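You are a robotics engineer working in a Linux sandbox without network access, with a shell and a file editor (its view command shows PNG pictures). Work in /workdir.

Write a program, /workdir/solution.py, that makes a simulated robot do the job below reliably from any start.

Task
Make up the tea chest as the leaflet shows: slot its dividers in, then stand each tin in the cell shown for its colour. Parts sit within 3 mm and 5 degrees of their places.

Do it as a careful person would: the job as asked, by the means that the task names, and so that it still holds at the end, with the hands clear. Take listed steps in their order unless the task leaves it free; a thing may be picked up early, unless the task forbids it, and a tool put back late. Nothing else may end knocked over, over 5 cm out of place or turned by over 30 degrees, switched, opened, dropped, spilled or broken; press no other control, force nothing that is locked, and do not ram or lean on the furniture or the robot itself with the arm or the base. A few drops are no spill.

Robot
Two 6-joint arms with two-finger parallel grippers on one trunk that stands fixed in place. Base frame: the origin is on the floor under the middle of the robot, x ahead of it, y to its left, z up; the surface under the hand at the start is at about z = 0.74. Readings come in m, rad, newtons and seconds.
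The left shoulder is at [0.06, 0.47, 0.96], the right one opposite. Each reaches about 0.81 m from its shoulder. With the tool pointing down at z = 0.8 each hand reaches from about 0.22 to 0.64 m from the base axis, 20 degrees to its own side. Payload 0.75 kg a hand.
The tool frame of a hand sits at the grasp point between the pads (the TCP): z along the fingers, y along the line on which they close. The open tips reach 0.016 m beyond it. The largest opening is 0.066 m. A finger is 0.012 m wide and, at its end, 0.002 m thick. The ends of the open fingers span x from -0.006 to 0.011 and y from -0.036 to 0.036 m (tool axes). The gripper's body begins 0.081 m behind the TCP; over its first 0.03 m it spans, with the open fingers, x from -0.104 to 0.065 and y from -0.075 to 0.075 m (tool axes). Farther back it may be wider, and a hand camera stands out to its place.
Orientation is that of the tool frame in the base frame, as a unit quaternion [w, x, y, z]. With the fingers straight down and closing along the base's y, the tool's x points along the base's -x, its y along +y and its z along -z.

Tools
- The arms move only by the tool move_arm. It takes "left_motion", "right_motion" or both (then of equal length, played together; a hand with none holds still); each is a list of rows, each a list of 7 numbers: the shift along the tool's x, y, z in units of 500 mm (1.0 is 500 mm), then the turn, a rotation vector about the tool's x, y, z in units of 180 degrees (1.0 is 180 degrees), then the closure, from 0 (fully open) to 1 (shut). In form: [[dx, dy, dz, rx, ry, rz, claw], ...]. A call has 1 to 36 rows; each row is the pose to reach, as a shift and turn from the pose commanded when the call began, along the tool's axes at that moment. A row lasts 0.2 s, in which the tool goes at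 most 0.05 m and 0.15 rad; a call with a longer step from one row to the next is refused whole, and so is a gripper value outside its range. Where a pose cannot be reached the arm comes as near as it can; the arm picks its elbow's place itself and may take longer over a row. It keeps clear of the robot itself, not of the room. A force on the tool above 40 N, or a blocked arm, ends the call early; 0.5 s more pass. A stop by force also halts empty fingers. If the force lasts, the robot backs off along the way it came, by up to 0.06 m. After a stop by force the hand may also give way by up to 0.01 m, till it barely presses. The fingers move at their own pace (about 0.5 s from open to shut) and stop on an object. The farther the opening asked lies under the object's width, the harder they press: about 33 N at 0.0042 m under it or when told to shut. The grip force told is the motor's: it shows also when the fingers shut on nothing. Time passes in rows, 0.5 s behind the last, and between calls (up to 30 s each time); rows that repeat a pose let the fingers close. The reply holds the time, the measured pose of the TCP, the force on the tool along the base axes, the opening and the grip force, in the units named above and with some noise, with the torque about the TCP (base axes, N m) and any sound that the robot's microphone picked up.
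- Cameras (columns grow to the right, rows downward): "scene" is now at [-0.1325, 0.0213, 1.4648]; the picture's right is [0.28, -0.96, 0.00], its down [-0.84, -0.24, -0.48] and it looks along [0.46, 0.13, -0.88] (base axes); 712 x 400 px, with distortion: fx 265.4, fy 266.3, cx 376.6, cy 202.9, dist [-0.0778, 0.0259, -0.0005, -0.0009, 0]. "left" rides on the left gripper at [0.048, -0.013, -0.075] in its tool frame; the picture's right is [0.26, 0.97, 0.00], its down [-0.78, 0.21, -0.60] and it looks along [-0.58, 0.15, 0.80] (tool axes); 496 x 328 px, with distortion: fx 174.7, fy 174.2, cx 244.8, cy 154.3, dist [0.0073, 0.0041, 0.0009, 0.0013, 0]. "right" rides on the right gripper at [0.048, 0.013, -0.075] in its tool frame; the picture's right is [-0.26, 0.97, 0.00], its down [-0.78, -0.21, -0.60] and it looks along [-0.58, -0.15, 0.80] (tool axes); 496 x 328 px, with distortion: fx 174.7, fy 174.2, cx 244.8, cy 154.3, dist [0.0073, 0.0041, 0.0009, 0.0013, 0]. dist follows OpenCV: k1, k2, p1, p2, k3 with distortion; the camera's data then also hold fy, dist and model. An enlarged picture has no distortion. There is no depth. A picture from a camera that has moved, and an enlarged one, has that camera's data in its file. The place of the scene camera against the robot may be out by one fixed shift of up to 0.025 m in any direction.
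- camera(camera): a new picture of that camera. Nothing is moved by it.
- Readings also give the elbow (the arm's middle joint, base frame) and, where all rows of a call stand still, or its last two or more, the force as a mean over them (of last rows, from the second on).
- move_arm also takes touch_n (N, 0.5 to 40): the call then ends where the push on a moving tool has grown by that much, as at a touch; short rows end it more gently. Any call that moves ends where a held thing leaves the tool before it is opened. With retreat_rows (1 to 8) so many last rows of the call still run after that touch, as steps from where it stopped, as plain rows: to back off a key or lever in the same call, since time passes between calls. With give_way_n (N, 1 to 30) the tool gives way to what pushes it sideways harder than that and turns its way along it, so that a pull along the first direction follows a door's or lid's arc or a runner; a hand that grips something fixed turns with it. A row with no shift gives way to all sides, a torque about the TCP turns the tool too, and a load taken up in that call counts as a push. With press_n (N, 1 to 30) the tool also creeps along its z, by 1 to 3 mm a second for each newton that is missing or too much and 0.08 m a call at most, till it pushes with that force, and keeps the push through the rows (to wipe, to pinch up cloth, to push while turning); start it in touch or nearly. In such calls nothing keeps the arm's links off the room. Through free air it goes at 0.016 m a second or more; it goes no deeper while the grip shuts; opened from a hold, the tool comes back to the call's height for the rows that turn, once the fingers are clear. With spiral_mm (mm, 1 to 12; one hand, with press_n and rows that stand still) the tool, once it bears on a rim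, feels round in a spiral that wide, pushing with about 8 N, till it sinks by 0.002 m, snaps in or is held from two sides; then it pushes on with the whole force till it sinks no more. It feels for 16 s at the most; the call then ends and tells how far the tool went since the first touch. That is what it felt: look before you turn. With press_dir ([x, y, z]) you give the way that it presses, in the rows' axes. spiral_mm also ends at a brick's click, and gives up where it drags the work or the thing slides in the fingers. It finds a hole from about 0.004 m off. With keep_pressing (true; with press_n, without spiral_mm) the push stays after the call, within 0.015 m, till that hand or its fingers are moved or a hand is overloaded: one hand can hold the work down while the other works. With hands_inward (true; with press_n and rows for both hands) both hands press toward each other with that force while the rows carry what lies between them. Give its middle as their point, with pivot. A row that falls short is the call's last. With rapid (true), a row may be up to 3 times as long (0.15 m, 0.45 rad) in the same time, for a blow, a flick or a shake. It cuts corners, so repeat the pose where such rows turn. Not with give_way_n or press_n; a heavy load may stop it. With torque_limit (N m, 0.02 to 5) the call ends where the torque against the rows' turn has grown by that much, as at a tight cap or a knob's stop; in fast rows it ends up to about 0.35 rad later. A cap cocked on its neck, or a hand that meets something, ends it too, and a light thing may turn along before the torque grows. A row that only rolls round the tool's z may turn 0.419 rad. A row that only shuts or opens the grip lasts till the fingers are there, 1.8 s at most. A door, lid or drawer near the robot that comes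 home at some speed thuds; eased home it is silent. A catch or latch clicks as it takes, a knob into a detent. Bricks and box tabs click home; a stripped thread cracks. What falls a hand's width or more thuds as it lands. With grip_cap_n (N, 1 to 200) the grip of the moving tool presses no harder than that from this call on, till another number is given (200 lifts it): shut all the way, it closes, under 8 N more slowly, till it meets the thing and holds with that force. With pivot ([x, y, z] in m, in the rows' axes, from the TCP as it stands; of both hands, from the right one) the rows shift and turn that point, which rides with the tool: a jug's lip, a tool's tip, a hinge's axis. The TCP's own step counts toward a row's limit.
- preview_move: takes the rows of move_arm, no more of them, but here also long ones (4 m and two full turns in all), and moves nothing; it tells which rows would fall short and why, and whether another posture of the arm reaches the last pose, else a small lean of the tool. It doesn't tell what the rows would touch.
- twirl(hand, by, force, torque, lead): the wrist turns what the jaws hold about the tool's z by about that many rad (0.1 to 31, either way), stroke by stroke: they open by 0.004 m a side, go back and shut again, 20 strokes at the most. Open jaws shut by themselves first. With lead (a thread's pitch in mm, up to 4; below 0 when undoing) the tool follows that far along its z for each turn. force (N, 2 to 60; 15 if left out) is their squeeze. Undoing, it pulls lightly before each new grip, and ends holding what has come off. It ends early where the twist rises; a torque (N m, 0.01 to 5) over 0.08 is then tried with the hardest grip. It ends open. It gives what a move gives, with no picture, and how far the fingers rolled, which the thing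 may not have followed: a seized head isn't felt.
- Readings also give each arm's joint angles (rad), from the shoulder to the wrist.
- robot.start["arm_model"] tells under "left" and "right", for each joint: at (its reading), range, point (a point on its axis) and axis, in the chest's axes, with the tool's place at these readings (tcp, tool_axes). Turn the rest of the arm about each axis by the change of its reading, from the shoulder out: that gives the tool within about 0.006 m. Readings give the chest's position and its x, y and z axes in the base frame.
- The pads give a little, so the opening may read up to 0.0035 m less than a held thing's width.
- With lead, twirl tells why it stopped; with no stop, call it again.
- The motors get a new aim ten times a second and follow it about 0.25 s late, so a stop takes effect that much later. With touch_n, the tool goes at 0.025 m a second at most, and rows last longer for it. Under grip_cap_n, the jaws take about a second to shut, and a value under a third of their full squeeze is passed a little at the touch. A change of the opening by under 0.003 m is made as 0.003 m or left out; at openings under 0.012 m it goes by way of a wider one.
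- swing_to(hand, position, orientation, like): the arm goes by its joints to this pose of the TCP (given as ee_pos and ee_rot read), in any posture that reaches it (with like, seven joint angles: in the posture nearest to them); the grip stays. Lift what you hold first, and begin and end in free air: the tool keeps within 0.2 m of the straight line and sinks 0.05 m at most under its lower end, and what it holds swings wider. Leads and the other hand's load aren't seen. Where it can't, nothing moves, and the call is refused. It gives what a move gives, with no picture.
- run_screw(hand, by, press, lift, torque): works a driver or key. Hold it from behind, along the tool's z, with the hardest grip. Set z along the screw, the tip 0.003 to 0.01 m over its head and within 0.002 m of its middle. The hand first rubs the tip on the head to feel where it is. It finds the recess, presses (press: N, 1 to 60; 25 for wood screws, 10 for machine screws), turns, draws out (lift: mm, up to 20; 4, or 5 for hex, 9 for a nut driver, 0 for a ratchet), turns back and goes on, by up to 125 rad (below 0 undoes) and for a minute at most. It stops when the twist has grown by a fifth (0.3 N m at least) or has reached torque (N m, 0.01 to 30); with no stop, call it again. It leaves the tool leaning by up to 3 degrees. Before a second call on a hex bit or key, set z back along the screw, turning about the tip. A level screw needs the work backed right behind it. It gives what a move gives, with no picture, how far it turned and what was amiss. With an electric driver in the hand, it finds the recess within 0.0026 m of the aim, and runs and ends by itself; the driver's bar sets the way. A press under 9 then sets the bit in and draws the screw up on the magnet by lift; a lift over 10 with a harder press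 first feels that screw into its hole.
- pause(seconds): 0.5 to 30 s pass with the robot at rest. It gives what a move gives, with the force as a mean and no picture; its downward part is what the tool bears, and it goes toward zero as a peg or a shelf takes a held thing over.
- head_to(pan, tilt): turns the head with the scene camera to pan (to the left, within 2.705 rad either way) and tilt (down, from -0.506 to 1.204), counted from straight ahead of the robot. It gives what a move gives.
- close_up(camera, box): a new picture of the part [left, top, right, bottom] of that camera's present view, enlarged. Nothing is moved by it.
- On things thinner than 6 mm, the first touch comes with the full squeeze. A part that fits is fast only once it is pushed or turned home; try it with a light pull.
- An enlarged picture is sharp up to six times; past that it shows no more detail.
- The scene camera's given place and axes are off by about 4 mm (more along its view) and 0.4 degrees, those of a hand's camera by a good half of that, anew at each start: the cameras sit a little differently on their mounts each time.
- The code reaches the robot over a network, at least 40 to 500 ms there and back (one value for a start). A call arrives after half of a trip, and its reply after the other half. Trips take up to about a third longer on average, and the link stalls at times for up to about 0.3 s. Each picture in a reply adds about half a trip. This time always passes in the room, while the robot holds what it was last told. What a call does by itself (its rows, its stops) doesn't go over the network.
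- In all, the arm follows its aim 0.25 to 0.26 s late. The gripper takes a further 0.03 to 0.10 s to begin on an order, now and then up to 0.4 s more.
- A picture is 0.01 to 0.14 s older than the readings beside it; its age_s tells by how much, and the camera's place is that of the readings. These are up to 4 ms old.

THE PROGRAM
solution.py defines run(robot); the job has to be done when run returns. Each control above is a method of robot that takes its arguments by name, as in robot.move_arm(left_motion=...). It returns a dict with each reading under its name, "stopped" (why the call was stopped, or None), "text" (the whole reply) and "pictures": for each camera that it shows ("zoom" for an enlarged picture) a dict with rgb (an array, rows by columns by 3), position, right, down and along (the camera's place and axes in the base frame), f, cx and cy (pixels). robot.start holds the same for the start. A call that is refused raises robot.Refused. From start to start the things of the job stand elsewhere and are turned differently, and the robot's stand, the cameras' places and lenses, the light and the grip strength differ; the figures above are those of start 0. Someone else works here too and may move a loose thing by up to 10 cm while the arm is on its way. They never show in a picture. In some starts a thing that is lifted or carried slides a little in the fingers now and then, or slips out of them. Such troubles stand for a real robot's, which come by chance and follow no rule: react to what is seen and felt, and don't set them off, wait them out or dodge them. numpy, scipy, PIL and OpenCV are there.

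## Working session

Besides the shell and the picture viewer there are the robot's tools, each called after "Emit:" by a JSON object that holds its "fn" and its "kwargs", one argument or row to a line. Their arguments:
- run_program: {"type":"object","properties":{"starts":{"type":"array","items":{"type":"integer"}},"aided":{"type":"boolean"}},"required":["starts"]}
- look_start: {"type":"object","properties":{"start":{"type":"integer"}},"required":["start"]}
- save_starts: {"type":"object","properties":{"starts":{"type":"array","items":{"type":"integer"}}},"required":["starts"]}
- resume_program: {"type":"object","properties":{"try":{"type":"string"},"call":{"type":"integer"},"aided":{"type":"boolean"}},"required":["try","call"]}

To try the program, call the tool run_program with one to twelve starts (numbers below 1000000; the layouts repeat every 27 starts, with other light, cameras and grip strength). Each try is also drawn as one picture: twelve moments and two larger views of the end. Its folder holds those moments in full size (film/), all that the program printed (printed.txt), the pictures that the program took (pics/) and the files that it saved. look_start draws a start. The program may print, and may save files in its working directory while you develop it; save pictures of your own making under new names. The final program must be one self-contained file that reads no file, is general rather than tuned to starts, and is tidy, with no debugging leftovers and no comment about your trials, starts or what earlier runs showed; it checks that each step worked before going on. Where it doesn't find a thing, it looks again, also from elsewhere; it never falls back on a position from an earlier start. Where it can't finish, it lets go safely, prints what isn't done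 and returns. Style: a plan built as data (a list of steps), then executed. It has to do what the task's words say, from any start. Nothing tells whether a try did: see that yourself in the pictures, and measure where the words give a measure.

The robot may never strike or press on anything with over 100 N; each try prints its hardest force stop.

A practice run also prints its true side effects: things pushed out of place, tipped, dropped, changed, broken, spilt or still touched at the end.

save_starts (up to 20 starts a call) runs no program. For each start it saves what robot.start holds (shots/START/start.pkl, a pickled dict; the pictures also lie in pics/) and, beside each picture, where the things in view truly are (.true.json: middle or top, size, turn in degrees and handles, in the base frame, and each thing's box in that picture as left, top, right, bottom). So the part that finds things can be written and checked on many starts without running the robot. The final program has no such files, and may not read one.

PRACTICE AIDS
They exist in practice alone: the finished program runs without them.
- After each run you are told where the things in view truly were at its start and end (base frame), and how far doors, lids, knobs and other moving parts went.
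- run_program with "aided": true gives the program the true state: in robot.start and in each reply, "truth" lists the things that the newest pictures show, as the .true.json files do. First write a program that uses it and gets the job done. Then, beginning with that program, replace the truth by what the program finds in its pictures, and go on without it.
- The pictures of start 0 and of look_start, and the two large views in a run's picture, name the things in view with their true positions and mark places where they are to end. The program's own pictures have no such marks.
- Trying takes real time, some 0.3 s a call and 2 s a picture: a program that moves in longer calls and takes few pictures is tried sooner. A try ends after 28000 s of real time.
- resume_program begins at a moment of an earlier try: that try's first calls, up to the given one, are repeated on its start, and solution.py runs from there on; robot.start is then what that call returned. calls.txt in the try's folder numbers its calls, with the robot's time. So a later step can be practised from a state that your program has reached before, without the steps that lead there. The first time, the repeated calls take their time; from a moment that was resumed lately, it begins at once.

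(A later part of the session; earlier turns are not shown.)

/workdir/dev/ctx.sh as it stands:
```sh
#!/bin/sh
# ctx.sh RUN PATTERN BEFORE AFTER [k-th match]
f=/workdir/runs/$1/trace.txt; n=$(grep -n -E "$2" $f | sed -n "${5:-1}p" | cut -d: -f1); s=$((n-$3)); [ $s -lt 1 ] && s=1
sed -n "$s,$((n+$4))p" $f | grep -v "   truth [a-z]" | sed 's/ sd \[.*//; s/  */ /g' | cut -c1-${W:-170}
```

```bash
cd /workdir && cat src/g_lookout.py
```

```text
# ---------------------------------------------------------------- keeping track of the table

WORK_AREA = box_points(np.array([0.17, 0.72, -0.55, 0.55, TABLE, TABLE + TIN_H]), 1)
WHOLE_TABLE = box_points(np.array([0.17, 0.8, -0.8, 0.8, TABLE, TABLE + TIN_H]), 1)
LEAFLET_AREA = box_points(np.array([0.58, 0.85, -0.42, 0.52, TABLE, TABLE + 0.28]), 1)
DIVIDERS = ("long divider", "first short divider", "second short divider", "third short divider")
TIN_NAMES = [colour + " tin" for colour in TINS]
DIVIDER_PLACES = [Pose(Z * FLOOR)] + [Pose((x, 0, FLOOR), turn(Z * np.pi / 2)) for x in (-PITCH, 0, PITCH)]
SLOTS = {name: body.pose for name, body in zip(DIVIDERS, RACKED)}
SHAPES = {"chest": CHEST, **{name: body.shape for name, body in zip(DIVIDERS, RACKED)},
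          **dict(zip(TIN_NAMES, TINS.values()))}

# A pose as one picture shows it, with the doubt that is left of it.
Sight = namedtuple("Sight", "pose doubt")


def level(pose, height=0.0):
    return on_table(pose.p[0], pose.p[1], pose.yaw, height)


def squared(shape, hold):
    """A part's pose in the tool frame, brought square between the pads."""
    across = hold.R[:, np.abs(hold.R[1]).argmax()]
    hold = hold.turned(np.cross(across, Y) * np.sign(across[1]), PAD)
    return hold.shifted(-Y * hold(shape.centre)[1])


def seated(shape, local, slack=0.0):
    """Whether a part is well within its tolerance, given its pose against its place."""
    askew = 0 if isinstance(shape, Tin) else wrap(local.yaw, np.pi)
    off = np.linalg.norm(local(shape.centre) - shape.centre)
    return off < 2.4 * MM + slack and max(abs(askew), local.tilt) < 4 * DEG


def begun(shape, local):
    """Whether a part is well on its way in, given its pose against its place."""
    askew = 0 if isinstance(shape, Tin) else wrap(local.yaw, np.pi)
    return np.hypot(*local.p[:2]) < 0.007 and local.p[2] < 0.028 and max(abs(askew), local.tilt) < 9 * DEG


def match(name, views, movers, freedoms, others=(), riders=(), least=0.42, fewest=20):
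    """The fit of these bodies to the pictures; trouble if they don't show there."""
    fit = Fitter(views, movers, freedoms, others, riders).run()
    if fit.score < least or fit.count < fewest:
        raise Trouble(f"the {name} is not where it was expected")
    return fit


class Lookout:
    """What stands where, as the cameras have shown it."""

    def __init__(self, robot):
        self.robot = robot
        self.arms = [Arm(robot, "left"), Arm(robot, "right")]
        self.mend, self.wide, self.latest, self.close_view, self.chest = Pose(), None, None, None, None
        self.loose, self.fitted, self.places = {}, {}, dict(zip(DIVIDERS, DIVIDER_PLACES))
        self.before, self.misses, self.reasons = {}, Counter(), {}

    def inside(self, chest, kind=object):
        return [Body(shape, chest @ pose) for shape, pose in self.fitted.values() if isinstance(shape, kind)]

    def others(self, *but):
        return [body for name, body in self.loose.items() if name not in but] + [PLATE]

    def everything(self, *but):
        return self.others(*but) + [Body(CHEST, self.chest)] + self.inside(self.chest)

    def partner(self, arm):
        return self.arms[1 - self.arms.index(arm)]

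    def missing(self):
        """The parts that are neither in their places nor in a hand."""
        return [name for name in self.places if name not in [*self.fitted, *(arm.held for arm in self.arms)]]

    def racked(self):
        """The dividers that are taken to be in their stand."""
        stand = self.loose["stand"].pose
        return [name for name in DIVIDERS
                if name in self.loose and self.loose[name].pose.gap(stand @ SLOTS[name])[0] < 0.012]

    # ------------------------------------------------------------ the scene camera

    def overhead(self, points):
        """An enlarged picture of these points from the scene camera, without the robot's own parts."""
        box = self.wide.box(self.mend.inv()(points))
        view = View(self.robot.close_up(camera="scene", box=box)["pictures"]["zoom"], self.mend)
        view.blank(box_points(np.array([0, 0.18, -0.6, 0.6, 0.83, 0.835]), 1))
        for arm in self.arms:
            if not arm.resting:
                view.blank_arm(arm)
        return view

    def clear_view(self):
        for arm in self.arms:
            arm.park()
        if self.wide is None:
            self.robot.head_to(pan=0.0, tilt=0.9)
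            self.wide = View(self.robot.camera(camera="scene")["pictures"]["scene"])
        self.latest = Survey(self.overhead(WORK_AREA))
        return self.latest

    def sight_chest(self, view, chest, freedoms, others=(), least=0.45, fewest=20):
        movers, riders = [Body(CHEST, chest)] + self.inside(chest, Blocks), self.inside(chest, Tin)
        fit = match("chest", [view], movers, freedoms, [*others, *self.others()], riders, least, fewest)
        return Sight(fit.move @ chest, fit.narrow(freedoms))

    def find_chest(self, survey):
        """The chest as the scene camera sees it, turned the way that it was last known to be."""
        found, eye = survey.chest().pose, survey.view.pose.p
        if self.chest is not None and abs(wrap(found.yaw - self.chest.yaw)) > np.pi / 2:
            found = spun(found, np.pi)
        for pose in (found,) if self.chest is None else (found, self.chest):
            ray = unit(pose.p - eye) * (0.02 if self.chest is None else MM)
            rough = np.vstack([anywhere(pose.p, 0.002, 0.2 * DEG), along_table(pose.p, 0.005, 2 * DEG), slides(ray)])
            fine = np.vstack([anywhere(pose.p, 0.002, 0.3 * DEG), slides(ray / 3)])
            with suppress(Trouble):
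                pose = self.sight_chest(survey.view, pose, rough).pose
                view = self.overhead(pose(CHEST.hull * 1.2))
                pose = self.sight_chest(view, pose, fine, least=0.55).pose
                view.pose, self.close_view = level(pose) @ pose.inv() @ view.pose, view
                return pose
        raise Trouble("the chest is not in view")

    def find_leaflet(self):
        survey = Survey(self.overhead(LEAFLET_AREA))
        found = survey.leaflet()
        if found.score > 0.3:
            self.loose["leaflet"] = Body(LEAFLET, found.pose)
        return survey

    def find_stand(self, survey):
        """Finds the stand with the dividers that are still in it, near where it last stood."""
        names, yaws, allowed = DIVIDERS, np.arange(0, 360, 4) * DEG, True
        if "stand" in self.loose:
            names, last = self.racked(), self.loose["stand"].pose
            yaws, allowed = last.yaw + np.arange(-40, 41, 4) * DEG, np.linalg.norm(GRID - last.p, axis=2) < 0.14
        racked = {name: Body(SHAPES[name], SLOTS[name]) for name in names}
        found = survey.stand(racked.values(), yaws, allowed)
        if found.score > 0.3:
            self.loose["stand"] = Body(STAND, found.pose)
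        if "stand" not in self.loose:
            raise Trouble("the dividers are not in view")
        self.loose.update(zip(racked, moved(racked.values(), self.loose["stand"].pose)))

    def find_tins(self, survey):
        leaflet = self.loose["leaflet"].pose
        allowed = LEAFLET.distance(leaflet.inv()(GRID.reshape(-1, 3))).reshape(GRID.shape[:2]) > 0.018
        for name in set(self.missing()) - set(DIVIDERS):
            shape, tracker = SHAPES[name], Tracker(survey, SHAPES[name])
            colour, pose = survey.tin(shape.shade, allowed)
            score, pose = tracker.sweep(pose, 0.035)
            if name in self.loose and tracker.sweep(self.loose[name].pose, 0.003).score > score - 0.05 or colour < 0.15:
                continue
            pose, sunk = tracker.lowered(pose, 0), tracker.lowered(pose, FLOOR)
            cell = min(self.chest(CELLS), key=lambda cell: np.linalg.norm(cell - sunk.p)) + Z * FLOOR
            self.loose[name] = Body(shape, Pose(cell) if np.linalg.norm(cell - sunk.p) < PITCH / 2 else pose)

    def survey(self):
        """Finds the chest and, roughly, everything that is not in it yet."""
        survey = self.clear_view()
        self.chest = level(self.find_chest(survey))
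        self.find_leaflet()
        self.find_tins(survey)
        survey.view.blank(self.chest(CHEST.hull))
        self.find_stand(survey)

    def read_leaflet(self):
        self.clear_view()
        survey = self.find_leaflet()
        if "leaflet" not in self.loose:
            raise Trouble("the leaflet is not in view")
        layout, miss = survey.layout(self.loose["leaflet"].pose)
        if miss > 0.55:
            raise Trouble("the leaflet cannot be read")
        self.places.update({colour + " tin": Pose(cell + Z * FLOOR) for colour, cell in zip(layout, CELLS)})

    # ------------------------------------------------------------ parts that are not held

    def sight_stand(self, view, blur):
        group = ["stand"] + self.racked()
        freedoms = np.vstack([blur, along_table(self.loose["stand"].pose.p, 0.005, 2 * DEG)])
        move = match("stand", [view], [self.loose[name] for name in group], freedoms, self.everything(*group)).move
        self.loose.update(zip(group, moved([self.loose[name] for name in group], move)))

    def sight_loose(self, view, name, blur, least, hands=()):
        """Mends a loose part's pose by a picture; blur is the doubt about the camera's pose."""
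        shape, pose = self.loose[name]
        along, across, _ = pose.R.T
        play = slides(X * 0.005, Y * 0.005)
        if name in DIVIDERS:
            play = np.vstack([slides(along * 2 * MM, across * 0.4 * MM),
                              swivels(pose.p, along * 1.5 * DEG, Z * 0.4 * DEG)])
        if pose.tilt > 3 * DEG or pose.p[2] > TABLE + FLOOR + 0.005:
            flat = pose(shape.hull)[:, 2].min() < TABLE + MM and np.abs(pose.R[2]).max() > np.cos(3 * DEG)
            play = (along_table if flat else anywhere)(pose(shape.centre), 2 * MM, 2 * DEG)
        around = [*self.everything(name), *hands]
        fit = match(name, [view], [Body(shape, pose)], np.vstack([blur, play]), around, least=least)
        self.loose[name] = Body(shape, fit.move @ pose)
        return self.loose[name].pose

    def pinpoint(self, name):
        """Makes sure by an enlarged picture that a part stands where it is taken to."""
        shape, pose = self.loose[name]
        blur = anywhere(pose.p, MM, 0.2 * DEG)
        view = self.overhead(pose(shape.centre) + CUBE * (0.105 if name in DIVIDERS else 0.035))
        if name in self.racked():
            self.sight_stand(view, blur)
        self.sight_loose(view, name, blur, 0.48)

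    def sight_placed(self, view, name, chest):
        """The pose against its place of a part that is in it, or nearly."""
        shape, place = SHAPES[name], chest @ self.places[name]
        along, across, _ = place.R.T
        play = np.vstack([slides(along * 0.5 * MM, across * 0.4 * MM, Z * 2.5 * MM), swivels(place.p, across * 1.5 * DEG)])
        if name not in DIVIDERS:
            play = slides(X * 2 * MM, Y * 2 * MM)
        freedoms = np.vstack([play, anywhere(place.p, 0.2 * MM, 0.2 * DEG)])
        around = [Body(CHEST, chest)] + moved([body for other, body in self.fitted.items() if other != name], chest)
        return place.inv() @ match(name, [view], [Body(shape, place)], freedoms, around, least=0.3).move @ place

    def review(self, name):
        """Books a part that the last survey shows in its place as fitted or, if it is not quite home, as loose."""
        shape, place = SHAPES[name], self.chest @ self.places[name]
        if self.fitted.pop(name, None):
            self.loose[name] = Body(shape, place)
        if name not in DIVIDERS and (self.latest.tin_colour(place(ring(0.012, TIN_H))) != shape.shade or
                                     right_way_round([self.close_view], place, []) < 0):
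            raise Trouble(f"the {name} does not stand in its cell")
        local = self.sight_placed(self.close_view, name, self.chest)
        self.loose[name] = Body(shape, place @ local)
        if seated(shape, local):
            self.fitted[name] = Body(self.loose.pop(name).shape, self.places[name])

    def inspect(self, names):
        """Looks these parts over with the hands clear."""
        self.survey()
        for name in names:
            with suppress(Trouble):
                self.review(name)

    def locate(self, name):
        """Makes sure where a part is: where it was last seen, in its place, in its slot or elsewhere."""
        shape, place, trusted = SHAPES[name], self.chest @ self.places[name], self.misses[name] % 3 < 2
        self.before.setdefault(name, self.latest.view)
        if trusted and name in self.loose and not begun(shape, place.inv() @ self.loose[name].pose):
            with suppress(Trouble):
                return self.pinpoint(name)
        with suppress(Trouble):
            return self.review(name)
        if trusted and name in DIVIDERS:
            self.loose[name] = Body(shape, self.loose["stand"].pose @ SLOTS[name])
            with suppress(Trouble):
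                return self.pinpoint(name)
        self.loose.pop(name, None)
        self.search(name)

    def go(self, arm, goal):
        """Brings one arm to a pose over the table, the other one being out of the way."""
        self.partner(arm).park()
        arm.bias = None
        points, leaflet = hand_points(WIDEST), self.loose["leaflet"]
        if any(clearance(pose(points), [leaflet]) < 0.004 for pose in arm.route(goal)[:-1]):
            for end in (arm.tool, goal):
                arm.travel(arm.within_reach(end.shifted(leaflet.pose.R[:, 1] * -0.07)))
        arm.travel(goal)

    def look_from(self, arm, pose):
        arm.claw = 1.0 if arm.held else 0.0
        self.go(arm, pose)
        return arm.look()

    def trackers(self, name):
        """Looks for a part from one place after another."""
        shape, known = SHAPES[name], self.everything()
        yield Tracker(self.clear_view(), shape, known, self.before[name])
        for arm in self.arms:
            for pose in list(self.viewpoints(arm, np.array([0.35, arm.chain.shoulder[1] / 2, TABLE + 0.15])))[:2]:
                yield Tracker(Survey(self.look_from(arm, pose)), shape, known)
        self.clear_view()
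        yield Tracker(Survey(self.overhead(WHOLE_TABLE)), shape, known)

    def search(self, name):
        """Finds a part however it lies, by its colour and by what has changed on the table."""
        for tracker in self.trackers(name):
            for point in tracker.patches():
                with suppress(Trouble):
                    return self.examine(name, point)
        raise Trouble(f"the {name} is nowhere in view")

    def examine(self, name, point):
        """Works out how a part lies near a point, from the scene camera and the hands'."""
        shape, known = SHAPES[name], self.everything()
        arms = sorted(self.arms, key=lambda arm: np.linalg.norm(arm.chain.shoulder - point))
        posts = [(arm, pose) for arm in arms for pose in self.viewpoints(arm, point + Z * 0.02)]
        near = [Tracker(Survey(self.look_from(*post)), shape, known) for post in posts[:3]]
        self.clear_view()
        region, poses = point + CUBE * (shape.radius + 0.05), None
        for _ in range(2):
            survey = Survey(self.overhead(region))
            trackers = [Tracker(survey, shape, known, self.before[name])] + near
            score, pose = resting_pose(trackers, poses or likely_poses(trackers, point), known)
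            region, poses = np.vstack([pose(shape.hull) + 0.015 * step for step in CUBE]), [pose]
        if score < 0.55 or name not in DIVIDERS and survey.tin_colour(pose(shape.skin[:, 0])) != shape.shade:
            raise Trouble(f"the {name} is not there")
        self.loose[name] = Body(shape, pose)

    # ------------------------------------------------------------ the part in the fingers

    def sight_held(self, arm, own, outer, shared, around, loose):
        """Sets how the part sits in the fingers; gives the twist that mends what the outer views were aligned by.

        Outer are views from elsewhere, each with the doubt about its pose; shared is a doubt that they all have.
        A loose part may have slid or swung in the fingers since it was last seen.
        """
        shape, pad, (x, y, z) = SHAPES[arm.held], arm.tool(PAD), arm.tool.R.T
        slide, swing = (3 * MM, 4 * DEG) if loose else (MM, 2 * DEG)
        play = np.vstack([slides(x * slide, y * 0.5 * MM, z * slide),
                          swivels(pad, x * 0.4 * DEG, y * swing, z * 0.25 * DEG)])
        views = [view for view, _ in outer] + [own]
        blocks = [shared, play] + [doubt for _, doubt in outer] + [slides(*np.eye(3) * 0.3 * MM)]
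        common, freedoms, *sways = apart(blocks)
        sways = [sway - common for sway in sways[:-1]] + sways[-1:]
        order = -1 if isinstance(shape, Tin) else 1
        poses, fits = [], []
        for angle, drop in product((0, -10 * DEG, 10 * DEG), (0, 0.014, 0.007)):
            poses.append(arm.tool @ squared(shape, arm.hold.turned(Y * angle, PAD).shifted(-drop * arm.tool.R[2])))
            fits.append(Fitter(views[::order], [Body(shape, poses[-1])], freedoms, around, sways=sways[::order]).run())
            if fits[-1].score > (0.48 if loose else 0.36) or fits[0].count < 40:
                break
        best = likeliest(fits)
        if fits[best].score < 0.27:
            if fits[0].count < 40:
                return np.zeros(6)
            raise Trouble(f"the {arm.held} does not show in the fingers")
        arm.hold = arm.tool.inv() @ fits[best].move @ poses[best]
        return fits[best].amounts[:len(shared)] @ shared

    def check_hold(self, arm):
        """Finds how the part sits in the fingers, away from the chest."""
        own = arm.look()
        arm.check_grip()
        scene = self.overhead(arm.tool.p + CUBE * 0.105)
        doubt = anywhere(arm.tool.p, 1.5 * MM, 0.3 * DEG)
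        self.sight_held(arm, own, [(scene, doubt)], 0 * doubt, self.everything(), True)

    def observe(self, arm, place, loose=False):
        """Finds how the part sits in the fingers, and gives its place as this hand sees it."""
        own, watcher = arm.look(), self.partner(arm)
        arm.check_grip()
        held = Body(SHAPES[arm.held], arm.tool @ arm.hold)
        region = np.vstack([pose(held.shape.hull) + 0.015 * step for pose in (held.pose, self.chest @ place) for step in CUBE])
        nudge, sights = along_table(self.chest.p, 0.003, 1 * DEG), []
        with suppress(Trouble):
            scene, blur = self.overhead(np.vstack([region, self.chest(CHEST.hull)])), anywhere(self.chest.p, 0.6 * MM, 0.15 * DEG)
            sights.append((scene, self.sight_chest(scene, self.chest, np.vstack([blur, nudge]), [held], 0.55, 150)))
            self.chest, nudge = level(sights[0][1].pose), nudge / 8
        if not watcher.resting:
            with suppress(Trouble):
                side, blur = watcher.look(region), anywhere(region.mean(0), 0.0025, 0.4 * DEG)
                side.blank_arm(arm)
                sights.insert(0, (side, self.sight_chest(side, self.chest, blur, [held])))
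        chest = (arm.bias or Pose()) @ self.chest
        doubt = np.vstack([anywhere(arm.tool.p, 1.2 * MM, 0.25 * DEG) * (0.5 if arm.bias else 1), nudge])
        try:
            chest, doubt = self.sight_chest(own, chest, doubt, [held], 0.4)
        except Trouble:
            if not sights:
                raise
        for view, sight in sights:
            view.pose = chest @ sight.pose.inv() @ view.pose
        shared = np.vstack([doubt, slides(X * 0.5 * MM, Y * 0.5 * MM, unit(chest.p - own.pose.p) * 1.2 * MM)])
        around = [Body(CHEST, chest)] + self.inside(chest) + self.others()
        outer = [(view, sight.doubt) for view, sight in sights]
        chest = twisted(chest, self.sight_held(arm, own, outer, shared, around, loose))
        arm.bias = chest @ self.chest.inv()
        return chest @ place

    # ------------------------------------------------------------ getting the hands' bearings

    def viewpoints(self, arm, point):
        """Poses from which a hand's camera has a point in clear view from different sides."""
        away, points = point - arm.chain.shoulder, hand_points(WIDEST)
        for swing, slant in ((-40, 35), (0, 12), (45, 35), (0, 48)):
            for extra in range(0, 40, 4):
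                heading = np.arctan2(away[1], away[0]) + swing * DEG
                angle = (slant + extra) * DEG
                pose = arm.facing(point, heading, angle, 0.2 / np.cos(angle))
                if arm.strain(pose) < 3 and pose.p[0] > 0.16 and clearance(pose(points), self.others()) > 0.015:
                    yield pose
                    break

    def label_side(self, view, chest):
        """Evidence that the label is on the chest's -y wall (above 0) or on its +y wall (below 0)."""
        evidence = 0.0
        for side in (-1, 1):
            points = chest([(x, side * CHEST_W / 2, 0.026) for x in (-0.08, -0.06, 0.06, 0.08, -0.03, -0.01, 0.01, 0.03)])
            pixels, rays = view.project(points), unit(points - view.pose.p)
            reach = cast(view.pose.p, rays, [Body(CHEST, chest)] + self.others())[0]
            seen = view.shows(pixels) & (reach > np.linalg.norm(points - view.pose.p, axis=1) - 0.002)
            if -side * (rays @ chest.R[:, 1]).mean() > 0.2 and seen[:4].sum() > 1 and seen[4:].sum() > 2:
                redness = tone(view.sample(pixels) + 4)[:, 0]
                greener = np.median(redness[:4][seen[:4]]) - np.median(redness[4:][seen[4:]])
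                evidence -= side * np.clip(greener / 0.12 - 1, -1, 1)
        return evidence

    def take_bearings(self):
        """Looks at the chest with all cameras, and works out their errors and those of the joints' readings."""
        self.chest, self.mend = None, Pose()
        survey = self.clear_view()
        first = self.find_chest(survey)
        self.chest, sights = level(first), []
        evidence = self.label_side(survey.view, first)
        for arm in self.arms:
            for pose in list(self.viewpoints(arm, self.chest.p + Z * 0.03)):
                arm.travel(pose)
                view = arm.look()
                known = sum(sight[0] is arm for sight in sights)
                if not known:
                    arm.find_mount(view)
                roll = swivels(arm.tool.p, arm.tool.R[:, 2] * (1.5 if known else 5) * DEG)
                freedoms = np.vstack([anywhere(arm.tool.p, 0.004 if known else 0.01, 1.3 * DEG), roll])
                fit = Fitter([view], [Body(CHEST, self.chest)], freedoms).run(seeds=500, keep=6)
                if fit.score > 0.55 and fit.count > 100:
                    evidence += self.label_side(view, fit.move @ self.chest)
                    sights.append((arm, arm.q, arm.tool.inv() @ fit.move @ self.chest))
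                    self.reconcile(first, sights)
            arm.park()
        if any(sum(sight[0] is arm for sight in sights) < 2 for arm in self.arms) or self.reconcile(first, sights) > 5:
            raise Trouble("the hands' cameras do not agree on where the chest is")
        if abs(evidence) < 0.5:
            raise Trouble("the chest's label is not in view")
        self.mend = self.chest @ first.inv()
        self.chest = spun(self.chest, 0 if evidence > 0 else np.pi)
        if self.find_chest(self.clear_view()).gap(self.chest)[0] > 0.004:
            raise Trouble("the chest was moved while the cameras looked at it")

    def reconcile(self, first, sights):
        """Sets the joints' offsets and the chest's pose that suit all sights best; gives the worst miss."""
        likely = np.tile([0.01, 0.01, 0.01, 0.025, 0.025, 0.08], 2)

        def misses(x):
            chest, out = on_table(*x[12:]), []
            for arm, q, in_hand in sights:
                seen = arm.chain.forward(q + x[:12].reshape(2, 6)[self.arms.index(arm)])[0] @ in_hand
                out += [(seen.p - chest.p) / (0.6 * MM), turn_vector(seen.R @ chest.R.T) / (0.25 * DEG)]
            return np.r_[x[:12] / likely, (x[12:14] - first.p[:2]) / 0.015, wrap(x[14] - first.yaw) / (0.6 * DEG),
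                         np.concatenate(out)]

        start = np.r_[self.arms[0].offsets, self.arms[1].offsets, self.chest.p[:2], self.chest.yaw]
        result = least_squares(misses, start, x_scale=0.01)
        self.arms[0].offsets, self.arms[1].offsets = result.x[:12].reshape(2, 6)
        self.chest = on_table(*result.x[12:])
        return np.abs(result.fun[15:]).max()
```

```bash
cd /workdir && cat src/d_arm.py; sh dev/ctx.sh 033_start6 "does not go in" 45 6 | cut -c1-220
```

```text
# ---------------------------------------------------------------- arms

class Chain:
    """The six joints of one arm."""

    def __init__(self, model, trunk):
        self.real = real = [i for i, axis in enumerate(model["axis"]) if np.linalg.norm(axis) > 0.5]
        self.home, self.limits = np.array(model["at"])[real], np.array(model["range"])[real]
        self.points = trunk(np.array(model["point"])[real])
        self.axes = unit(np.array(model["axis"])[real]) @ trunk.R.T
        self.tool = trunk @ Pose(model["tcp"], Rotation.from_matrix(np.transpose(model["tool_axes"])).as_matrix())
        self.shoulder = self.points[1]
        self.wrist = self.tool.inv()(self.points[4])

    def forward(self, q):
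        """The tool's pose and its Jacobian."""
        R, t = np.eye(3), np.zeros(3)
        points, axes = np.empty((6, 3)), np.empty((6, 3))
        for i in range(6):
            points[i], axes[i] = R @ self.points[i] + t, R @ self.axes[i]
            step = turn(axes[i] * (q[i] - self.home[i]))
            R, t = step @ R, step @ (t - points[i]) + points[i]
        tool = Pose(t, R) @ self.tool
        return tool, np.vstack([np.cross(axes, tool.p - points).T, axes.T])

    def inverse(self, goal, near=None):
        """Joint angles for a pose, found from those given or from the start's posture."""
        q = self.guess(goal) if near is None else np.array(near, float)
        for _ in range(25):
            tool, jacobian = self.forward(q)
            miss = np.r_[goal.p - tool.p, turn_vector(goal.R @ tool.R.T)]
            if np.abs(miss).max() < 2e-6:
                break
            step = np.linalg.solve(jacobian.T @ jacobian + 1e-7 * np.eye(6), jacobian.T @ miss)
            q += step * min(1.0, 0.4 / np.abs(step).max())
        if near is None:
            q[5] = wrap(q[5])
        return q

    def guess(self, goal):
        q = self.home.copy()
        here, there = self.points[4] - self.shoulder, goal(self.wrist) - self.shoulder
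        q[0] += wrap(np.arctan2(there[1], there[0]) - np.arctan2(here[1], here[0])) * self.axes[0, 2]
        rest = self.forward(q)[0].R.T @ goal.R
        q[5] += np.arctan2(rest[1, 0] - rest[0, 1], rest[0, 0] + rest[1, 1]) * (self.axes[5] @ self.tool.R[:, 2])
        return q

    def stretch(self, goal):
        return np.linalg.norm(goal(self.wrist) - self.shoulder)


def finger_outline(opening):
    """Points on the fingertips' outline as their own camera sees it, and points just inside them."""
    edge, inner = [], []
    for side in (-1, 1):
        tip, root = finger_sections(opening, side)[:2]
        for a, b, count in ((tip[3], root[3], 14), (tip[0], root[0], 14), (tip[0], tip[2], 3)):
            points = np.linspace(a, b, count + 2)[1:-1]
            edge.append(np.stack([points, points + MM * unit(b - a)], 1))
            inner += [(tip.mean(0) + root.mean(0)) / 2] * count
    return np.vstack(edge), np.array(inner)


MOUNTS = {"left": Pose((0.0477, -0.0127, -0.0747), turn((-0.54377, -0.41822, 1.26341))),
          "right": Pose((0.0477, 0.0127, -0.0747), turn((-0.44843, -0.58231, 1.75917)))}
EASY_REACH, FULL_REACH = 0.592, 0.602

# How far a joint's command has to lead it, in rad: a fixed part, and a part per metre of the tool's lever on it.
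SAG = np.array([[0, 3, -5, 0, 0, 0], [0, 45, 17, 40, 35, 0]]) * 0.001
FRICTION = np.array([[5, 2.5, 6, 3, 2, 5.5], [0, 22, 10, 0, 0, 0]]) * 0.001


def reach_cost(stretch):
    return (np.maximum(stretch - 0.5, 0) / 0.06) ** 2 + (np.maximum(stretch - 0.56, 0) / 0.018) ** 2


class Arm:
    """One arm with its hand and camera. Poses are true ones: the readings' errors are taken out."""

    def __init__(self, robot, side):
        self.robot, self.side = robot, side
        trunk = Pose(robot.start["chest position"], np.transpose(robot.start["chest axes"]))
        self.chain = Chain(robot.start["arm_model"][side], trunk)
        self.rest = Pose(self.chain.shoulder + [0.19, np.copysign(0.08, self.chain.shoulder[1]), 0.12], hand_axes(0))
        self.mount, self.offsets = MOUNTS[side], np.zeros(6)
        self.aim, self.adrift, self.resting = self.chain.home, True, False
        self.sag, self.friction = SAG[0], FRICTION[0]
        self.claw, self.bias, self.last_view = 0.0, None, None
        self.held, self.hold, self.width, self.source = None, None, None, None
        self.read(robot.start)

    @property
    def tool(self):
        return self.chain.forward(self.q + self.offsets)[0]

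    @property
    def hand(self):
        return Body(hand_shape(self.opening), self.tool)

    def read(self, reply):
        quaternion = np.roll(reply[self.side + "_ee_rot"], -1)
        pose = Pose(reply[self.side + "_ee_pos"], Rotation.from_quat(quaternion).as_matrix())
        self.joints = np.array(reply[self.side + "_joint angles"])
        self.q = self.chain.inverse(pose, self.joints[self.chain.real])
        self.opening, self.elbow = reply[self.side + "_opening"], np.array(reply[self.side + "_elbow"])

    def look(self, points=None):
        """A picture from the hand's camera; with points, an enlarged one of them."""
        if points is None:
            view = self.last_view = View(self.robot.camera(camera=self.side)["pictures"][self.side])
        else:
            box = self.last_view.box((self.last_view.pose @ (self.tool @ self.mount).inv())(points))
            view = View(self.robot.close_up(camera=self.side, box=box)["pictures"]["zoom"])
        self.q = self.chain.inverse(view.pose @ MOUNTS[self.side].inv(), self.q)
        view.pose = self.tool @ self.mount
        view.blank_fingers(self.tool, self.opening, 0.012)
        return view

    def facing(self, point, heading, slant, distance):
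        """The pose in which the camera has a point in clear view, slant counted from straight down."""
        R = hand_axes(heading, slant - 17 * DEG)
        return Pose(point - distance * hand_axes(heading, slant)[:, 2] - R @ self.mount.p, R)

    def find_mount(self, view):
        """Works out where the camera sits from the outline of its own fingers."""
        edge, inner = (self.tool(points) for points in finger_outline(self.opening))
        pixels = view.project(edge)
        normal = unit(pixels[:, 1] - pixels[:, 0])[:, ::-1] * [-1, 1]
        normal *= np.sign(((pixels[:, 0] - view.project(inner)) * normal).sum(1))[:, None]
        grey, best = view.smooth.mean(2), np.zeros(3)
        lattice = np.stack(np.meshgrid(*[np.arange(-10, 11)] * 3), -1).reshape(-1, 3) * [1, 1, 2] @ view.pose.R.T
        for step, probe, full in ((0.7 * MM, 1.5, 40), (0.12 * MM, 0.8, 120)):
            shifts = best + lattice * step
            pixels = view.project(edge[:, 0] - shifts[:, None])
            rise = view.sample(pixels + probe * normal, grey) - view.sample(pixels - probe * normal, grey)
            best = shifts[np.tanh(rise / full).mean(1).argmax()]
        self.mount = self.mount.shifted(best @ self.tool.R)
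        view.pose = self.tool @ self.mount

    def strain(self, goal, margin=1.0):
        """How awkward a pose is for the arm; infinite where it is not in reach with that share of a margin."""
        stretch = self.chain.stretch(goal)
        if not 0.2 < stretch < EASY_REACH + 0.008 * (1 - margin):
            return np.inf
        q = self.chain.inverse(goal)
        spare = np.minimum(q - self.chain.limits[:, 0], self.chain.limits[:, 1] - q)
        if (spare < margin * np.array([0.1, 0.04, 0.1, 0.3, 0.1, 0.3])).any() or q[4] < 0.1 + 0.14 * margin:
            return np.inf
        return reach_cost(stretch) + 0.12 * q[5] ** 2 + 0.5 * q[3] ** 2 + 20 * max(0.5 - q[4], 0) ** 2

    def send(self, aims):
        """Commands the joints through these angles, in as few calls as the rows allow."""
        while aims:
            back, rows = self.chain.forward(self.aim)[0].inv(), []
            for aim in aims[:36]:
                step = back @ self.chain.forward(aim)[0]
                if rows and np.linalg.norm(turn_vector(step.R)) > 2.6:
                    break
                rows.append([*(step.p / 0.5), *(turn_vector(step.R) / np.pi), self.claw])
            reply = self.robot.move_arm(**{self.side + "_motion": np.array(rows).tolist()})
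            self.aim, aims, self.resting = aims[len(rows) - 1], aims[len(rows):], False
            self.read(reply)
            if reply["stopped"] or np.abs(self.aim - self.q).max() > 0.15:
                self.aim, self.adrift = self.q, True
                raise Trouble(f"the {self.side} arm was stopped: {reply['stopped']}")

    def play(self, path, free=True):
        """Takes the joints along a path, each commanded ahead by what its friction holds it back."""
        at, mark, lead, aims = self.q, self.q, self.aim - self.q, []
        way = np.zeros(6)
        for q in path:
            moving = np.abs(q - mark) > 0.0012
            way, mark = np.where(moving, np.sign(q - mark), way), np.where(moving, q, mark)
            lever = self.chain.forward(q)[1][2]
            edge = self.sag + SAG[1] * lever + way * np.maximum(self.friction + FRICTION[1] * np.abs(lever), 0)
            wanted = np.where(moving & (np.abs(lead - edge) > 0.004), edge, lead)
            if np.abs(wanted - lead).max() > 0.008 and np.abs(q - at).max() < 0.04:
                aims.append(at + wanted)
            at, lead = q, wanted
            aims.append(at + lead)
        self.send(aims)
        if free and not self.adrift:
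            surprise = np.abs(way) * np.clip(self.aim - self.q - edge, -0.008, 0.008)
            self.sag, self.friction = self.sag + 0.15 * surprise, self.friction + 0.08 * way * surprise

    def follow(self, *goals, pace=0.012, free=True):
        """Moves the tool in straight lines through the goals."""
        here, q, path = self.tool, self.q + self.offsets, []
        for goal in goals:
            if self.chain.stretch(goal) > FULL_REACH:
                raise Trouble(f"the {self.side} arm is too short for the move")
            far, angle = here.gap(goal)
            count = int(max(far / pace, angle / min(4 * pace, 0.1))) + 1
            for k in range(1, count + 1):
                q = self.chain.inverse(here.towards(goal, k / count), q)
                path.append(q - self.offsets)
            here = goal
        self.play(path, free)

    def within_reach(self, pose):
        """The pose, drawn in toward the shoulder where the arm's length ends."""
        out = pose(self.chain.wrist) - self.chain.shoulder
        return pose.shifted(-unit(out * [1, 1, 0]) * 1.2 * max(np.linalg.norm(out) - FULL_REACH + 0.002, 0))

    def rise(self, by, pace=0.012, free=True):
        self.follow(self.within_reach(self.tool.shifted(Z * by)), pace=pace, free=free)

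    def back_off(self, by):
        self.follow(self.within_reach(self.tool @ Pose(-Z * by)), pace=0.006, free=False)

    def route(self, goal):
        """Poses along the straight line to a goal, the hand turning the way that the wrist can."""
        start, first, last = self.tool, self.q + self.offsets, self.chain.inverse(goal)
        count = int(max(start.gap(goal)[0] / 0.035, np.abs(last - first)[[0, 3, 4, 5]].sum() / 0.11)) + 1
        way = [Pose(start.p + share * (goal.p - start.p), self.chain.forward(first + share * (last - first))[0].R)
               for share in np.arange(1, count) / count]
        return [self.within_reach(pose) for pose in way] + [goal]

    def travel(self, goal):
        self.follow(*self.route(goal), pace=0.04)

    def grip(self, opening):
        self.claw = 1 - opening / WIDEST
        self.send([self.aim] * 2)

    def check_grip(self):
        """Trouble, and an empty hand, unless the fingers stand as far apart as the held part is thick."""
        if self.held and not max(self.width - 0.005, 0.0015) < self.opening < self.width + 0.0015:
            name, self.held = self.held, None
            raise Trouble(f"the {name} is not in the fingers")

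    def park(self):
        """Takes the arm out of the way, keeping what it holds level and low."""
        if self.resting:
            return
        goal = self.rest
        if self.held:
            out = self.tool(self.chain.wrist) - self.chain.shoulder
            goal = self.tool.turned(Z * -np.arctan2(out[1], out[0]), self.chain.shoulder)
            goal = goal.shifted(X * (0.3 - np.linalg.norm(out[:2])))
        self.travel(goal)
        if self.adrift:
            self.pin(goal)
        self.resting = not self.held

    def pin(self, pose):
        """A swing by the joints to a pose close by, after which it is known again what is commanded."""
        quaternion = np.roll(Rotation.from_matrix(pose.R).as_quat(), 1)
        self.read(self.robot.swing_to(hand=self.side, position=pose.p.tolist(), orientation=quaternion.tolist(),
                                      like=self.joints.tolist()))
        self.aim, self.adrift = self.chain.inverse(pose, self.q), False
[241 447s] fit144 chest v1 sc 0.72 n 611 d [ 0.97 -0.97 0.98] [-0.04 0.26 0.08]
[241 447s] fit145 chest v1 sc 0.76 n 675 d [ 0.79 -0.73 0.06] [ 0.01 -0.05 0. ]
[241 447s] fit146 short v3 sc 0.66 n 217 d [-0.58 0.1 -0.51] [-0.01 0.2 -0.02]
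[241 447s] hold: pad in part [-22.55 -0.11 25.59] lat 0.11 roll,yaw [ 0.01 -0.01] lean -13.79
[241 447s] TRUE [0.503, 0.089, 0.804] -21.0 4 mine [502.57 91.4 804.86] rel [-0.45 -1.46 0.19]
[241 447s] ENDS near gap 0.5 lat -1.0 depth 6.2 | far gap 0.7 lat -1.0 depth -1.3
[242 454s] l n12 cont err [ 0.66 -1.21 2.87] [-0.25 -0.57 -0.32] dq [ 1.6 -6.1 3.2 -4.7 -7.5 -0.7] z 78.1 op 2.8
[242 454s] OBSERVE left 
[244 454s] fit147 chest v1 sc 0.73 n 1015 d [0.05 0.22 1.21] [ 0.06 -0.07 0.1 ]
[245 454s] fit148 chest v1 sc 0.71 n 606 d [ 0.98 -1.01 1. ] [-0.03 0.26 0.07]
[245 454s] fit149 chest v1 sc 0.76 n 657 d [ 0.07 -0.25 -0.09] [ 0. -0.02 0. ]
[245 454s] fit150 short v3 sc 0.72 n 208 d [ 0.07 0.03 -0.06] [-0.03 -0.17 0.03]
[245 454s] hold: pad in part [-22.54 -0.03 25.72] lat 0.03 roll,yaw [0.03 0.04] lean -13.62
[245 454s] TRUE [0.503, 0.089, 0.801] -21.0 5 mine [502.45 91.41 801.86] rel [-0.62 -1.47 0.09]
[245 454s] ENDS near gap 1.0 lat -0.9 depth 10.3 | far gap 0.4 lat -1.6 depth 0.7
[246 459s] l n6 cont err [ 0.17 -1.38 1.87] [-0.15 -0.14 -0.02] dq [ 1.6 -1.7 -3.2 0.1 1.4 1. ] z 77.3 op 2.8
[247 461s] l n4 cont err [ 0.55 -1.15 0.28] [ 0.06 -0.29 -0.63] dq [ 1.3 1.1 -2.1 -2.6 -3. -8.4] z 75.7 op 2.8
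[247 461s] OBSERVE left 
[249 461s] fit151 chest v1 sc 0.73 n 1017 d [0.1 0.52 1.28] [ 0.04 -0.08 0.3 ]
[250 461s] fit152 chest v1 sc 0.72 n 600 d [ 1.22 -0.92 1. ] [-0.03 0.22 0.12]
[250 461s] fit153 chest v1 sc 0.76 n 648 d [ 0.03 0.17 -0.39] [ 0. -0.01 -0.03]
[250 461s] fit154 short v3 sc 0.70 n 202 d [-0.12 -0.01 -0.01] [-0.12 0.12 -0.06]
[250 461s] hold: pad in part [-22.48 -0.07 25.68] lat 0.07 roll,yaw [ 0.14 -0.03] lean -13.74
[250 461s] TRUE [0.503, 0.09, 0.799] -20.0 5 mine [502.22 93.02 799.12] rel [ 0.2 0.06 -0.49]
[250 461s] ENDS near gap 1.0 lat -0.3 depth 12.2 | far gap 0.3 lat 0.4 depth 4.1
[251 466s] l n10 cont err [-0.65 0.12 1.25] [-0.39 -0.09 -0.04] dq [-0.8 -7.4 10.2 4.5 -8.9 -2.7] z 77.0 op 2.8
[251 466s] PRESS_HOME left 
[252 468s] l n4 cont err [ 3.21 -1.51 5.74] [-0.61 -0.52 0.29] dq [-2.3 -5.9 -7.8 1.3 0. 2.3] z 73.0 op 2.8
[252 468s] OBSERVE left 
[254 468s] fit155 chest v1 sc 0.73 n 1020 d [ 0.01 -2.6 0.98] [ 0.04 -0.11 -0.77]
[255 468s] fit156 chest v1 sc 0.70 n 583 d [ 1.05 -0.86 0.97] [-0.05 0.12 0.1 ]
[255 468s] fit157 chest v1 sc 0.76 n 643 d [-0.36 -0.41 0.04] [0. 0.01 0.07]
[255 468s] fit158 short v3 sc 0.80 n 211 d [-0.08 0.07 -0.12] [-0.08 0.07 -0.09]
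[255 468s] hold: pad in part [-22.43 -0.14 25.77] lat 0.14 roll,yaw [ 0.1 -0.07] lean -13.81
[255 468s] TRUE [0.507, 0.088, 0.794] -21.0 1 mine [506.71 90.88 794.82] rel [ 0.26 -0.13 -0.12]
[255 468s] ENDS near gap 1.0 lat -1.1 depth 13.4 | far gap -0.0 lat 0.5 depth 12.2
[256 474s] l n10 cont err [-2.88 -1.26 -0.57] [ 0.09 0.2 -0.09] dq [ 5. -1.4 4. 0.7 1.4 3.1] z 99.7 op 2.8
[256 474s] OBSERVE left 
[258 474s] fit159 chest v1 sc 0.73 n 1143 d [-0.64 -0.47 0.36] [ 0.03 -0.03 0.36]
[259 474s] fit160 chest v1 sc 0.73 n 653 d [ 0.96 -0.1 0.95] [-0.06 0.25 0.04]
[259 474s] fit161 chest v1 sc 0.76 n 724 d [-0.33 0.79 -0.28] [-0.01 0.05 -0.07]
[259 474s] fit162 short v3 sc 0.50 n 165 d [0.52 0.05 0.49] [ 0. -0.12 -0.02]
[259 474s] hold: pad in part [-22.9 -0.06 25.33] lat 0.06 roll,yaw [ 0.01 -0.02] lean -13.7
[259 474s] TRUE [0.505, 0.087, 0.822] -20.0 1 mine [504.83 89.46 822.42] rel [-0.11 -1.44 -0.07]
[259 474s] ENDS near gap 0.4 lat -1.8 depth -14.8 | far gap 0.6 lat -0.9 depth -15.7
[259 474s] TROUBLE the third short divider does not go in
[259 474s] RECOVER
[260 480s] l n11 cont err [-0.6 -0.93 -0.7 ] [ 0.05 -0.07 -0.08] dq [ 2.5 1.2 0.4 -1.9 -1.7 1.7] z 162.0 op 2.8
[261 482s] r n1 cont err [0.16 0. 1.62] [ 0.23 0.08 -0.11] dq [-1. -2.4 -0. 3.5 1.7 0.6] z 164.3 op 66.0
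[261 482s] SURVEY
[262 485s] l n12 free err [-0.63 -1.5 2.03] [ 0.07 -0.36 0.09] dq [ 6. -8.8 3.7 -4.2 -0.2 10.3] z 164.0 op 2.8
[263 493s] r n36 free err [ 2.28 1.01 -2.66] [ 0.18 -0.04 0.29] dq [ 5.7 5.4 5.2 3.2 -9.9 0.8] z 337.3 op 66.0
```

```bash
cd /workdir && sh dev/ctx.sh 033_start6 "does not go in" 330 0 | grep -E "ENDS|PRESS|cont|PUT_IN|SLOT|TRUE" | cut -c1-150 | tail -70
```

```text
[130 245s] TRUE [0.463, -0.008, 0.767] -21.0 0 mine [463.42 -5.19 767.04] rel [-0.28 -0.7 0.12]
[130 245s] ENDS near gap 0.2 lat -0.1 depth 40.0 | far gap 0.8 lat -0.4 depth 39.1
[132 252s] l n6 cont err [ 1.77 -1.45 2.89] [-0.43 -0.29 0.18] dq [-0.9 -1.4 -5.9 -0.8 -1.2 3. ] z 68.9 op 15.8
[135 254s] PUT_IN second short divider
[150 291s] l n6 cont err [1.37 0.11 0.08] [ 0.03 -0.28 0.04] dq [-0.7 0.7 -1.3 -4.6 -3.8 3.3] z 65.5 op 2.8
[152 291s] TRUE [0.323, 0.279, 0.787] -69.0 0 mine [321.59 280.94 788.15] rel None
[154 299s] SLOT left 
[159 309s] TRUE [0.483, 0.037, 0.854] -21.0 3 mine [482.13 39.14 854.93] rel [-0.13 -0.1 0.21]
[159 309s] ENDS near gap 1.0 lat -3.4 depth -50.5 | far gap 0.2 lat -4.2 depth -44.6
[163 313s] TRUE [0.483, 0.044, 0.826] -21.0 4 mine [481.93 46.2 826.07] rel [-0.76 -0.32 -0.45]
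[163 313s] ENDS near gap 1.3 lat 1.8 depth -15.0 | far gap -0.1 lat 2.2 depth -22.8
[165 320s] l n4 cont err [-1.06 0.14 -1.79] [ 0.24 0.1 -0.26] dq [ 1.4 2.1 1.8 -0.9 -0. -2.8] z 82.6 op 2.8
[168 320s] TRUE [0.482, 0.042, 0.805] -21.0 4 mine [480.96 44.39 805.29] rel [-0.9 -0.41 -0.63]
[168 320s] ENDS near gap 1.2 lat -0.0 depth 6.2 | far gap 0.1 lat -0.6 depth -1.6
[169 326s] l n12 cont err [ 0.65 -1.43 2.68] [-0.07 -0.56 -0.52] dq [ 2.3 -3.9 -0.2 -6.6 -3.9 -3.5] z 79.2 op 2.8
[172 326s] TRUE [0.481, 0.041, 0.801] -21.0 5 mine [480.31 43.92 801.75] rel [-0.14 -0.33 0.12]
[172 326s] ENDS near gap 0.9 lat -0.4 depth 10.1 | far gap 0.5 lat -1.2 depth 1.0
[173 331s] l n5 cont err [ 1.15 -0.75 0.39] [ 0.06 -0.42 -0.35] dq [ 1. 1.3 -2.6 -6.6 -3. -1.9] z 76.5 op 2.8
[174 333s] l n5 cont err [ 0.63 0.03 -2.12] [-0.25 -0.36 -0.17] dq [ -0.6 0.3 8.8 -3.8 -16.7 1. ] z 74.0 op 2.8
[177 333s] TRUE [0.481, 0.043, 0.797] -21.0 5 mine [480.19 45.73 797.02] rel [-0.35 -0.17 -0.57]
[177 333s] ENDS near gap 1.1 lat -0.3 depth 14.4 | far gap 0.2 lat 0.5 depth 6.0
[178 338s] l n10 cont err [-0.51 -0.79 2.4 ] [-0.37 0.03 -0.18] dq [-0.3 -6.1 3.5 6.2 -2.4 -5.5] z 76.6 op 2.8
[178 338s] PRESS_HOME left 
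[179 341s] l n4 cont err [ 1.72 -1.41 2.06] [-0.25 -0.45 0.19] dq [ 0.7 -0.3 -5.4 -4.7 -2.2 6.3] z 69.2 op 2.8
[180 342s] l n4 cont err [-0.5 0.28 -1.54] [ 0.05 -0.02 0.11] dq [ 0.8 0.9 3.8 -2.1 -3.9 4.1] z 58.0 op 2.8
[181 344s] l n3 cont err [ 0.3 0.78 -1.44] [ 0.08 0.09 -0.01] dq [-1.5 2.4 0.3 0.6 -0.7 -1.9] z 48.8 op 2.8
[182 345s] l n2 cont err [0.9 0.09 1.33] [ 0.05 -0.02 0.1 ] dq [-0.9 0.2 -5.2 -0.7 5.6 0.4] z 46.4 op 2.8
[185 345s] TRUE [0.484, 0.041, 0.767] -20.0 0 mine [483.68 43.54 767.64] rel [-0.9 -0.8 -0.34]
[185 345s] ENDS near gap 0.9 lat 0.1 depth 40.0 | far gap 0.1 lat 0.3 depth 40.1
[187 352s] l n6 cont err [ 0.09 1.15 -1.98] [0.36 0.06 0.06] dq [-0.3 3.9 -0.9 -3.9 2.6 1.9] z 67.3 op 15.8
[190 355s] PUT_IN third short divider
[206 393s] l n6 cont err [ 1.22 0.45 -0.79] [0.43 0.13 0.12] dq [ -0.4 6.4 -6.7 -13.8 5.6 14.1] z 62.9 op 2.8
[208 393s] TRUE [0.29, 0.266, 0.785] -69.0 0 mine [288.96 268.51 786.38] rel None
[210 400s] SLOT left 
[214 409s] TRUE [0.504, 0.088, 0.851] -21.0 4 mine [504.06 90.63 851.32] rel [ 0.04 -0.73 -0.11]
[214 409s] ENDS near gap 2.4 lat -0.7 depth -47.8 | far gap -1.2 lat -1.4 depth -40.7
[218 412s] TRUE [0.503, 0.089, 0.826] -21.0 4 mine [502.18 91.33 825.74] rel [-0.52 -0.01 -0.52]
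[218 412s] ENDS near gap 3.3 lat -0.8 depth -14.8 | far gap -2.0 lat -1.1 depth -22.9
[220 419s] l n4 cont err [ 0.64 0.48 -0.33] [-0.31 0.02 0.23] dq [-2.7 -0.6 2.8 4.3 -5.7 0.1] z 83.2 op 2.8
[223 419s] TRUE [0.503, 0.091, 0.806] -20.0 4 mine [501.95 92.85 806.54] rel [-1.33 -0.03 -0.21]
[223 419s] ENDS near gap 2.6 lat -0.2 depth 4.8 | far gap -1.3 lat 0.2 depth -3.1
[224 426s] l n13 cont err [ 0.06 0.79 -0.18] [ 0. -0.18 0.05] dq [-0.3 -2.2 5.5 -4.2 -5.2 3.6] z 75.5 op 2.8
[227 426s] TRUE [0.499, 0.092, 0.799] -20.0 4 mine [498.95 94.38 799.08] rel [-0.87 -1.2 -0.43]
[227 426s] ENDS near gap 1.0 lat 0.0 depth 12.2 | far gap 0.3 lat -1.0 depth 3.9
[228 431s] l n10 cont err [-0.09 -0.61 0.51] [-0.35 -0.09 0.15] dq [-0.1 -2.7 3.9 2.9 -6.4 2.1] z 76.2 op 2.8
[228 431s] PRESS_HOME left 
[229 433s] l n4 cont err [ 3.7 -2.02 5.11] [-0.64 -0.64 -0.1 ] dq [-2.4 -4.1 -8.6 1.5 -3.5 -4.7] z 71.8 op 2.8
[232 433s] TRUE [0.505, 0.089, 0.793] -20.0 1 mine [504.58 91.24 793.33] rel [-0.49 -1.44 -0.35]
[232 433s] ENDS near gap 1.0 lat -1.0 depth 14.5 | far gap -0.0 lat 0.1 depth 13.6
[233 440s] l n10 cont err [ 0.03 -0.07 0.65] [-0.05 -0.12 0.04] dq [ 0.4 -1.9 1.6 -1.4 -1.7 2. ] z 100.7 op 2.8
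[236 440s] TRUE [0.506, 0.088, 0.824] -20.0 1 mine [505.59 90.48 823.77] rel [ 0.16 -1.19 -0.48]
[236 440s] ENDS near gap 2.1 lat -1.0 depth -16.3 | far gap -1.1 lat 0.3 depth -17.4
[238 447s] l n5 cont err [-1.18 -0.31 0.07] [-0.04 -0.05 0.05] dq [ 2.2 -2.7 5. -1.9 -3. 4.5] z 82.9 op 2.8
[241 447s] TRUE [0.503, 0.089, 0.804] -21.0 4 mine [502.57 91.4 804.86] rel [-0.45 -1.46 0.19]
[241 447s] ENDS near gap 0.5 lat -1.0 depth 6.2 | far gap 0.7 lat -1.0 depth -1.3
[242 454s] l n12 cont err [ 0.66 -1.21 2.87] [-0.25 -0.57 -0.32] dq [ 1.6 -6.1 3.2 -4.7 -7.5 -0.7] z 78.1 op 2.8
[245 454s] TRUE [0.503, 0.089, 0.801] -21.0 5 mine [502.45 91.41 801.86] rel [-0.62 -1.47 0.09]
[245 454s] ENDS near gap 1.0 lat -0.9 depth 10.3 | far gap 0.4 lat -1.6 depth 0.7
[246 459s] l n6 cont err [ 0.17 -1.38 1.87] [-0.15 -0.14 -0.02] dq [ 1.6 -1.7 -3.2 0.1 1.4 1. ] z 77.3 op 2.8
[247 461s] l n4 cont err [ 0.55 -1.15 0.28] [ 0.06 -0.29 -0.63] dq [ 1.3 1.1 -2.1 -2.6 -3. -8.4] z 75.7 op 2.8
[250 461s] TRUE [0.503, 0.09, 0.799] -20.0 5 mine [502.22 93.02 799.12] rel [ 0.2 0.06 -0.49]
[250 461s] ENDS near gap 1.0 lat -0.3 depth 12.2 | far gap 0.3 lat 0.4 depth 4.1
[251 466s] l n10 cont err [-0.65 0.12 1.25] [-0.39 -0.09 -0.04] dq [-0.8 -7.4 10.2 4.5 -8.9 -2.7] z 77.0 op 2.8
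[251 466s] PRESS_HOME left 
[252 468s] l n4 cont err [ 3.21 -1.51 5.74] [-0.61 -0.52 0.29] dq [-2.3 -5.9 -7.8 1.3 0. 2.3] z 73.0 op 2.8
[255 468s] TRUE [0.507, 0.088, 0.794] -21.0 1 mine [506.71 90.88 794.82] rel [ 0.26 -0.13 -0.12]
[255 468s] ENDS near gap 1.0 lat -1.1 depth 13.4 | far gap -0.0 lat 0.5 depth 12.2
[256 474s] l n10 cont err [-2.88 -1.26 -0.57] [ 0.09 0.2 -0.09] dq [ 5. -1.4 4. 0.7 1.4 3.1] z 99.7 op 2.8
[259 474s] TRUE [0.505, 0.087, 0.822] -20.0 1 mine [504.83 89.46 822.42] rel [-0.11 -1.44 -0.07]
[259 474s] ENDS near gap 0.4 lat -1.8 depth -14.8 | far gap 0.6 lat -0.9 depth -15.7
```

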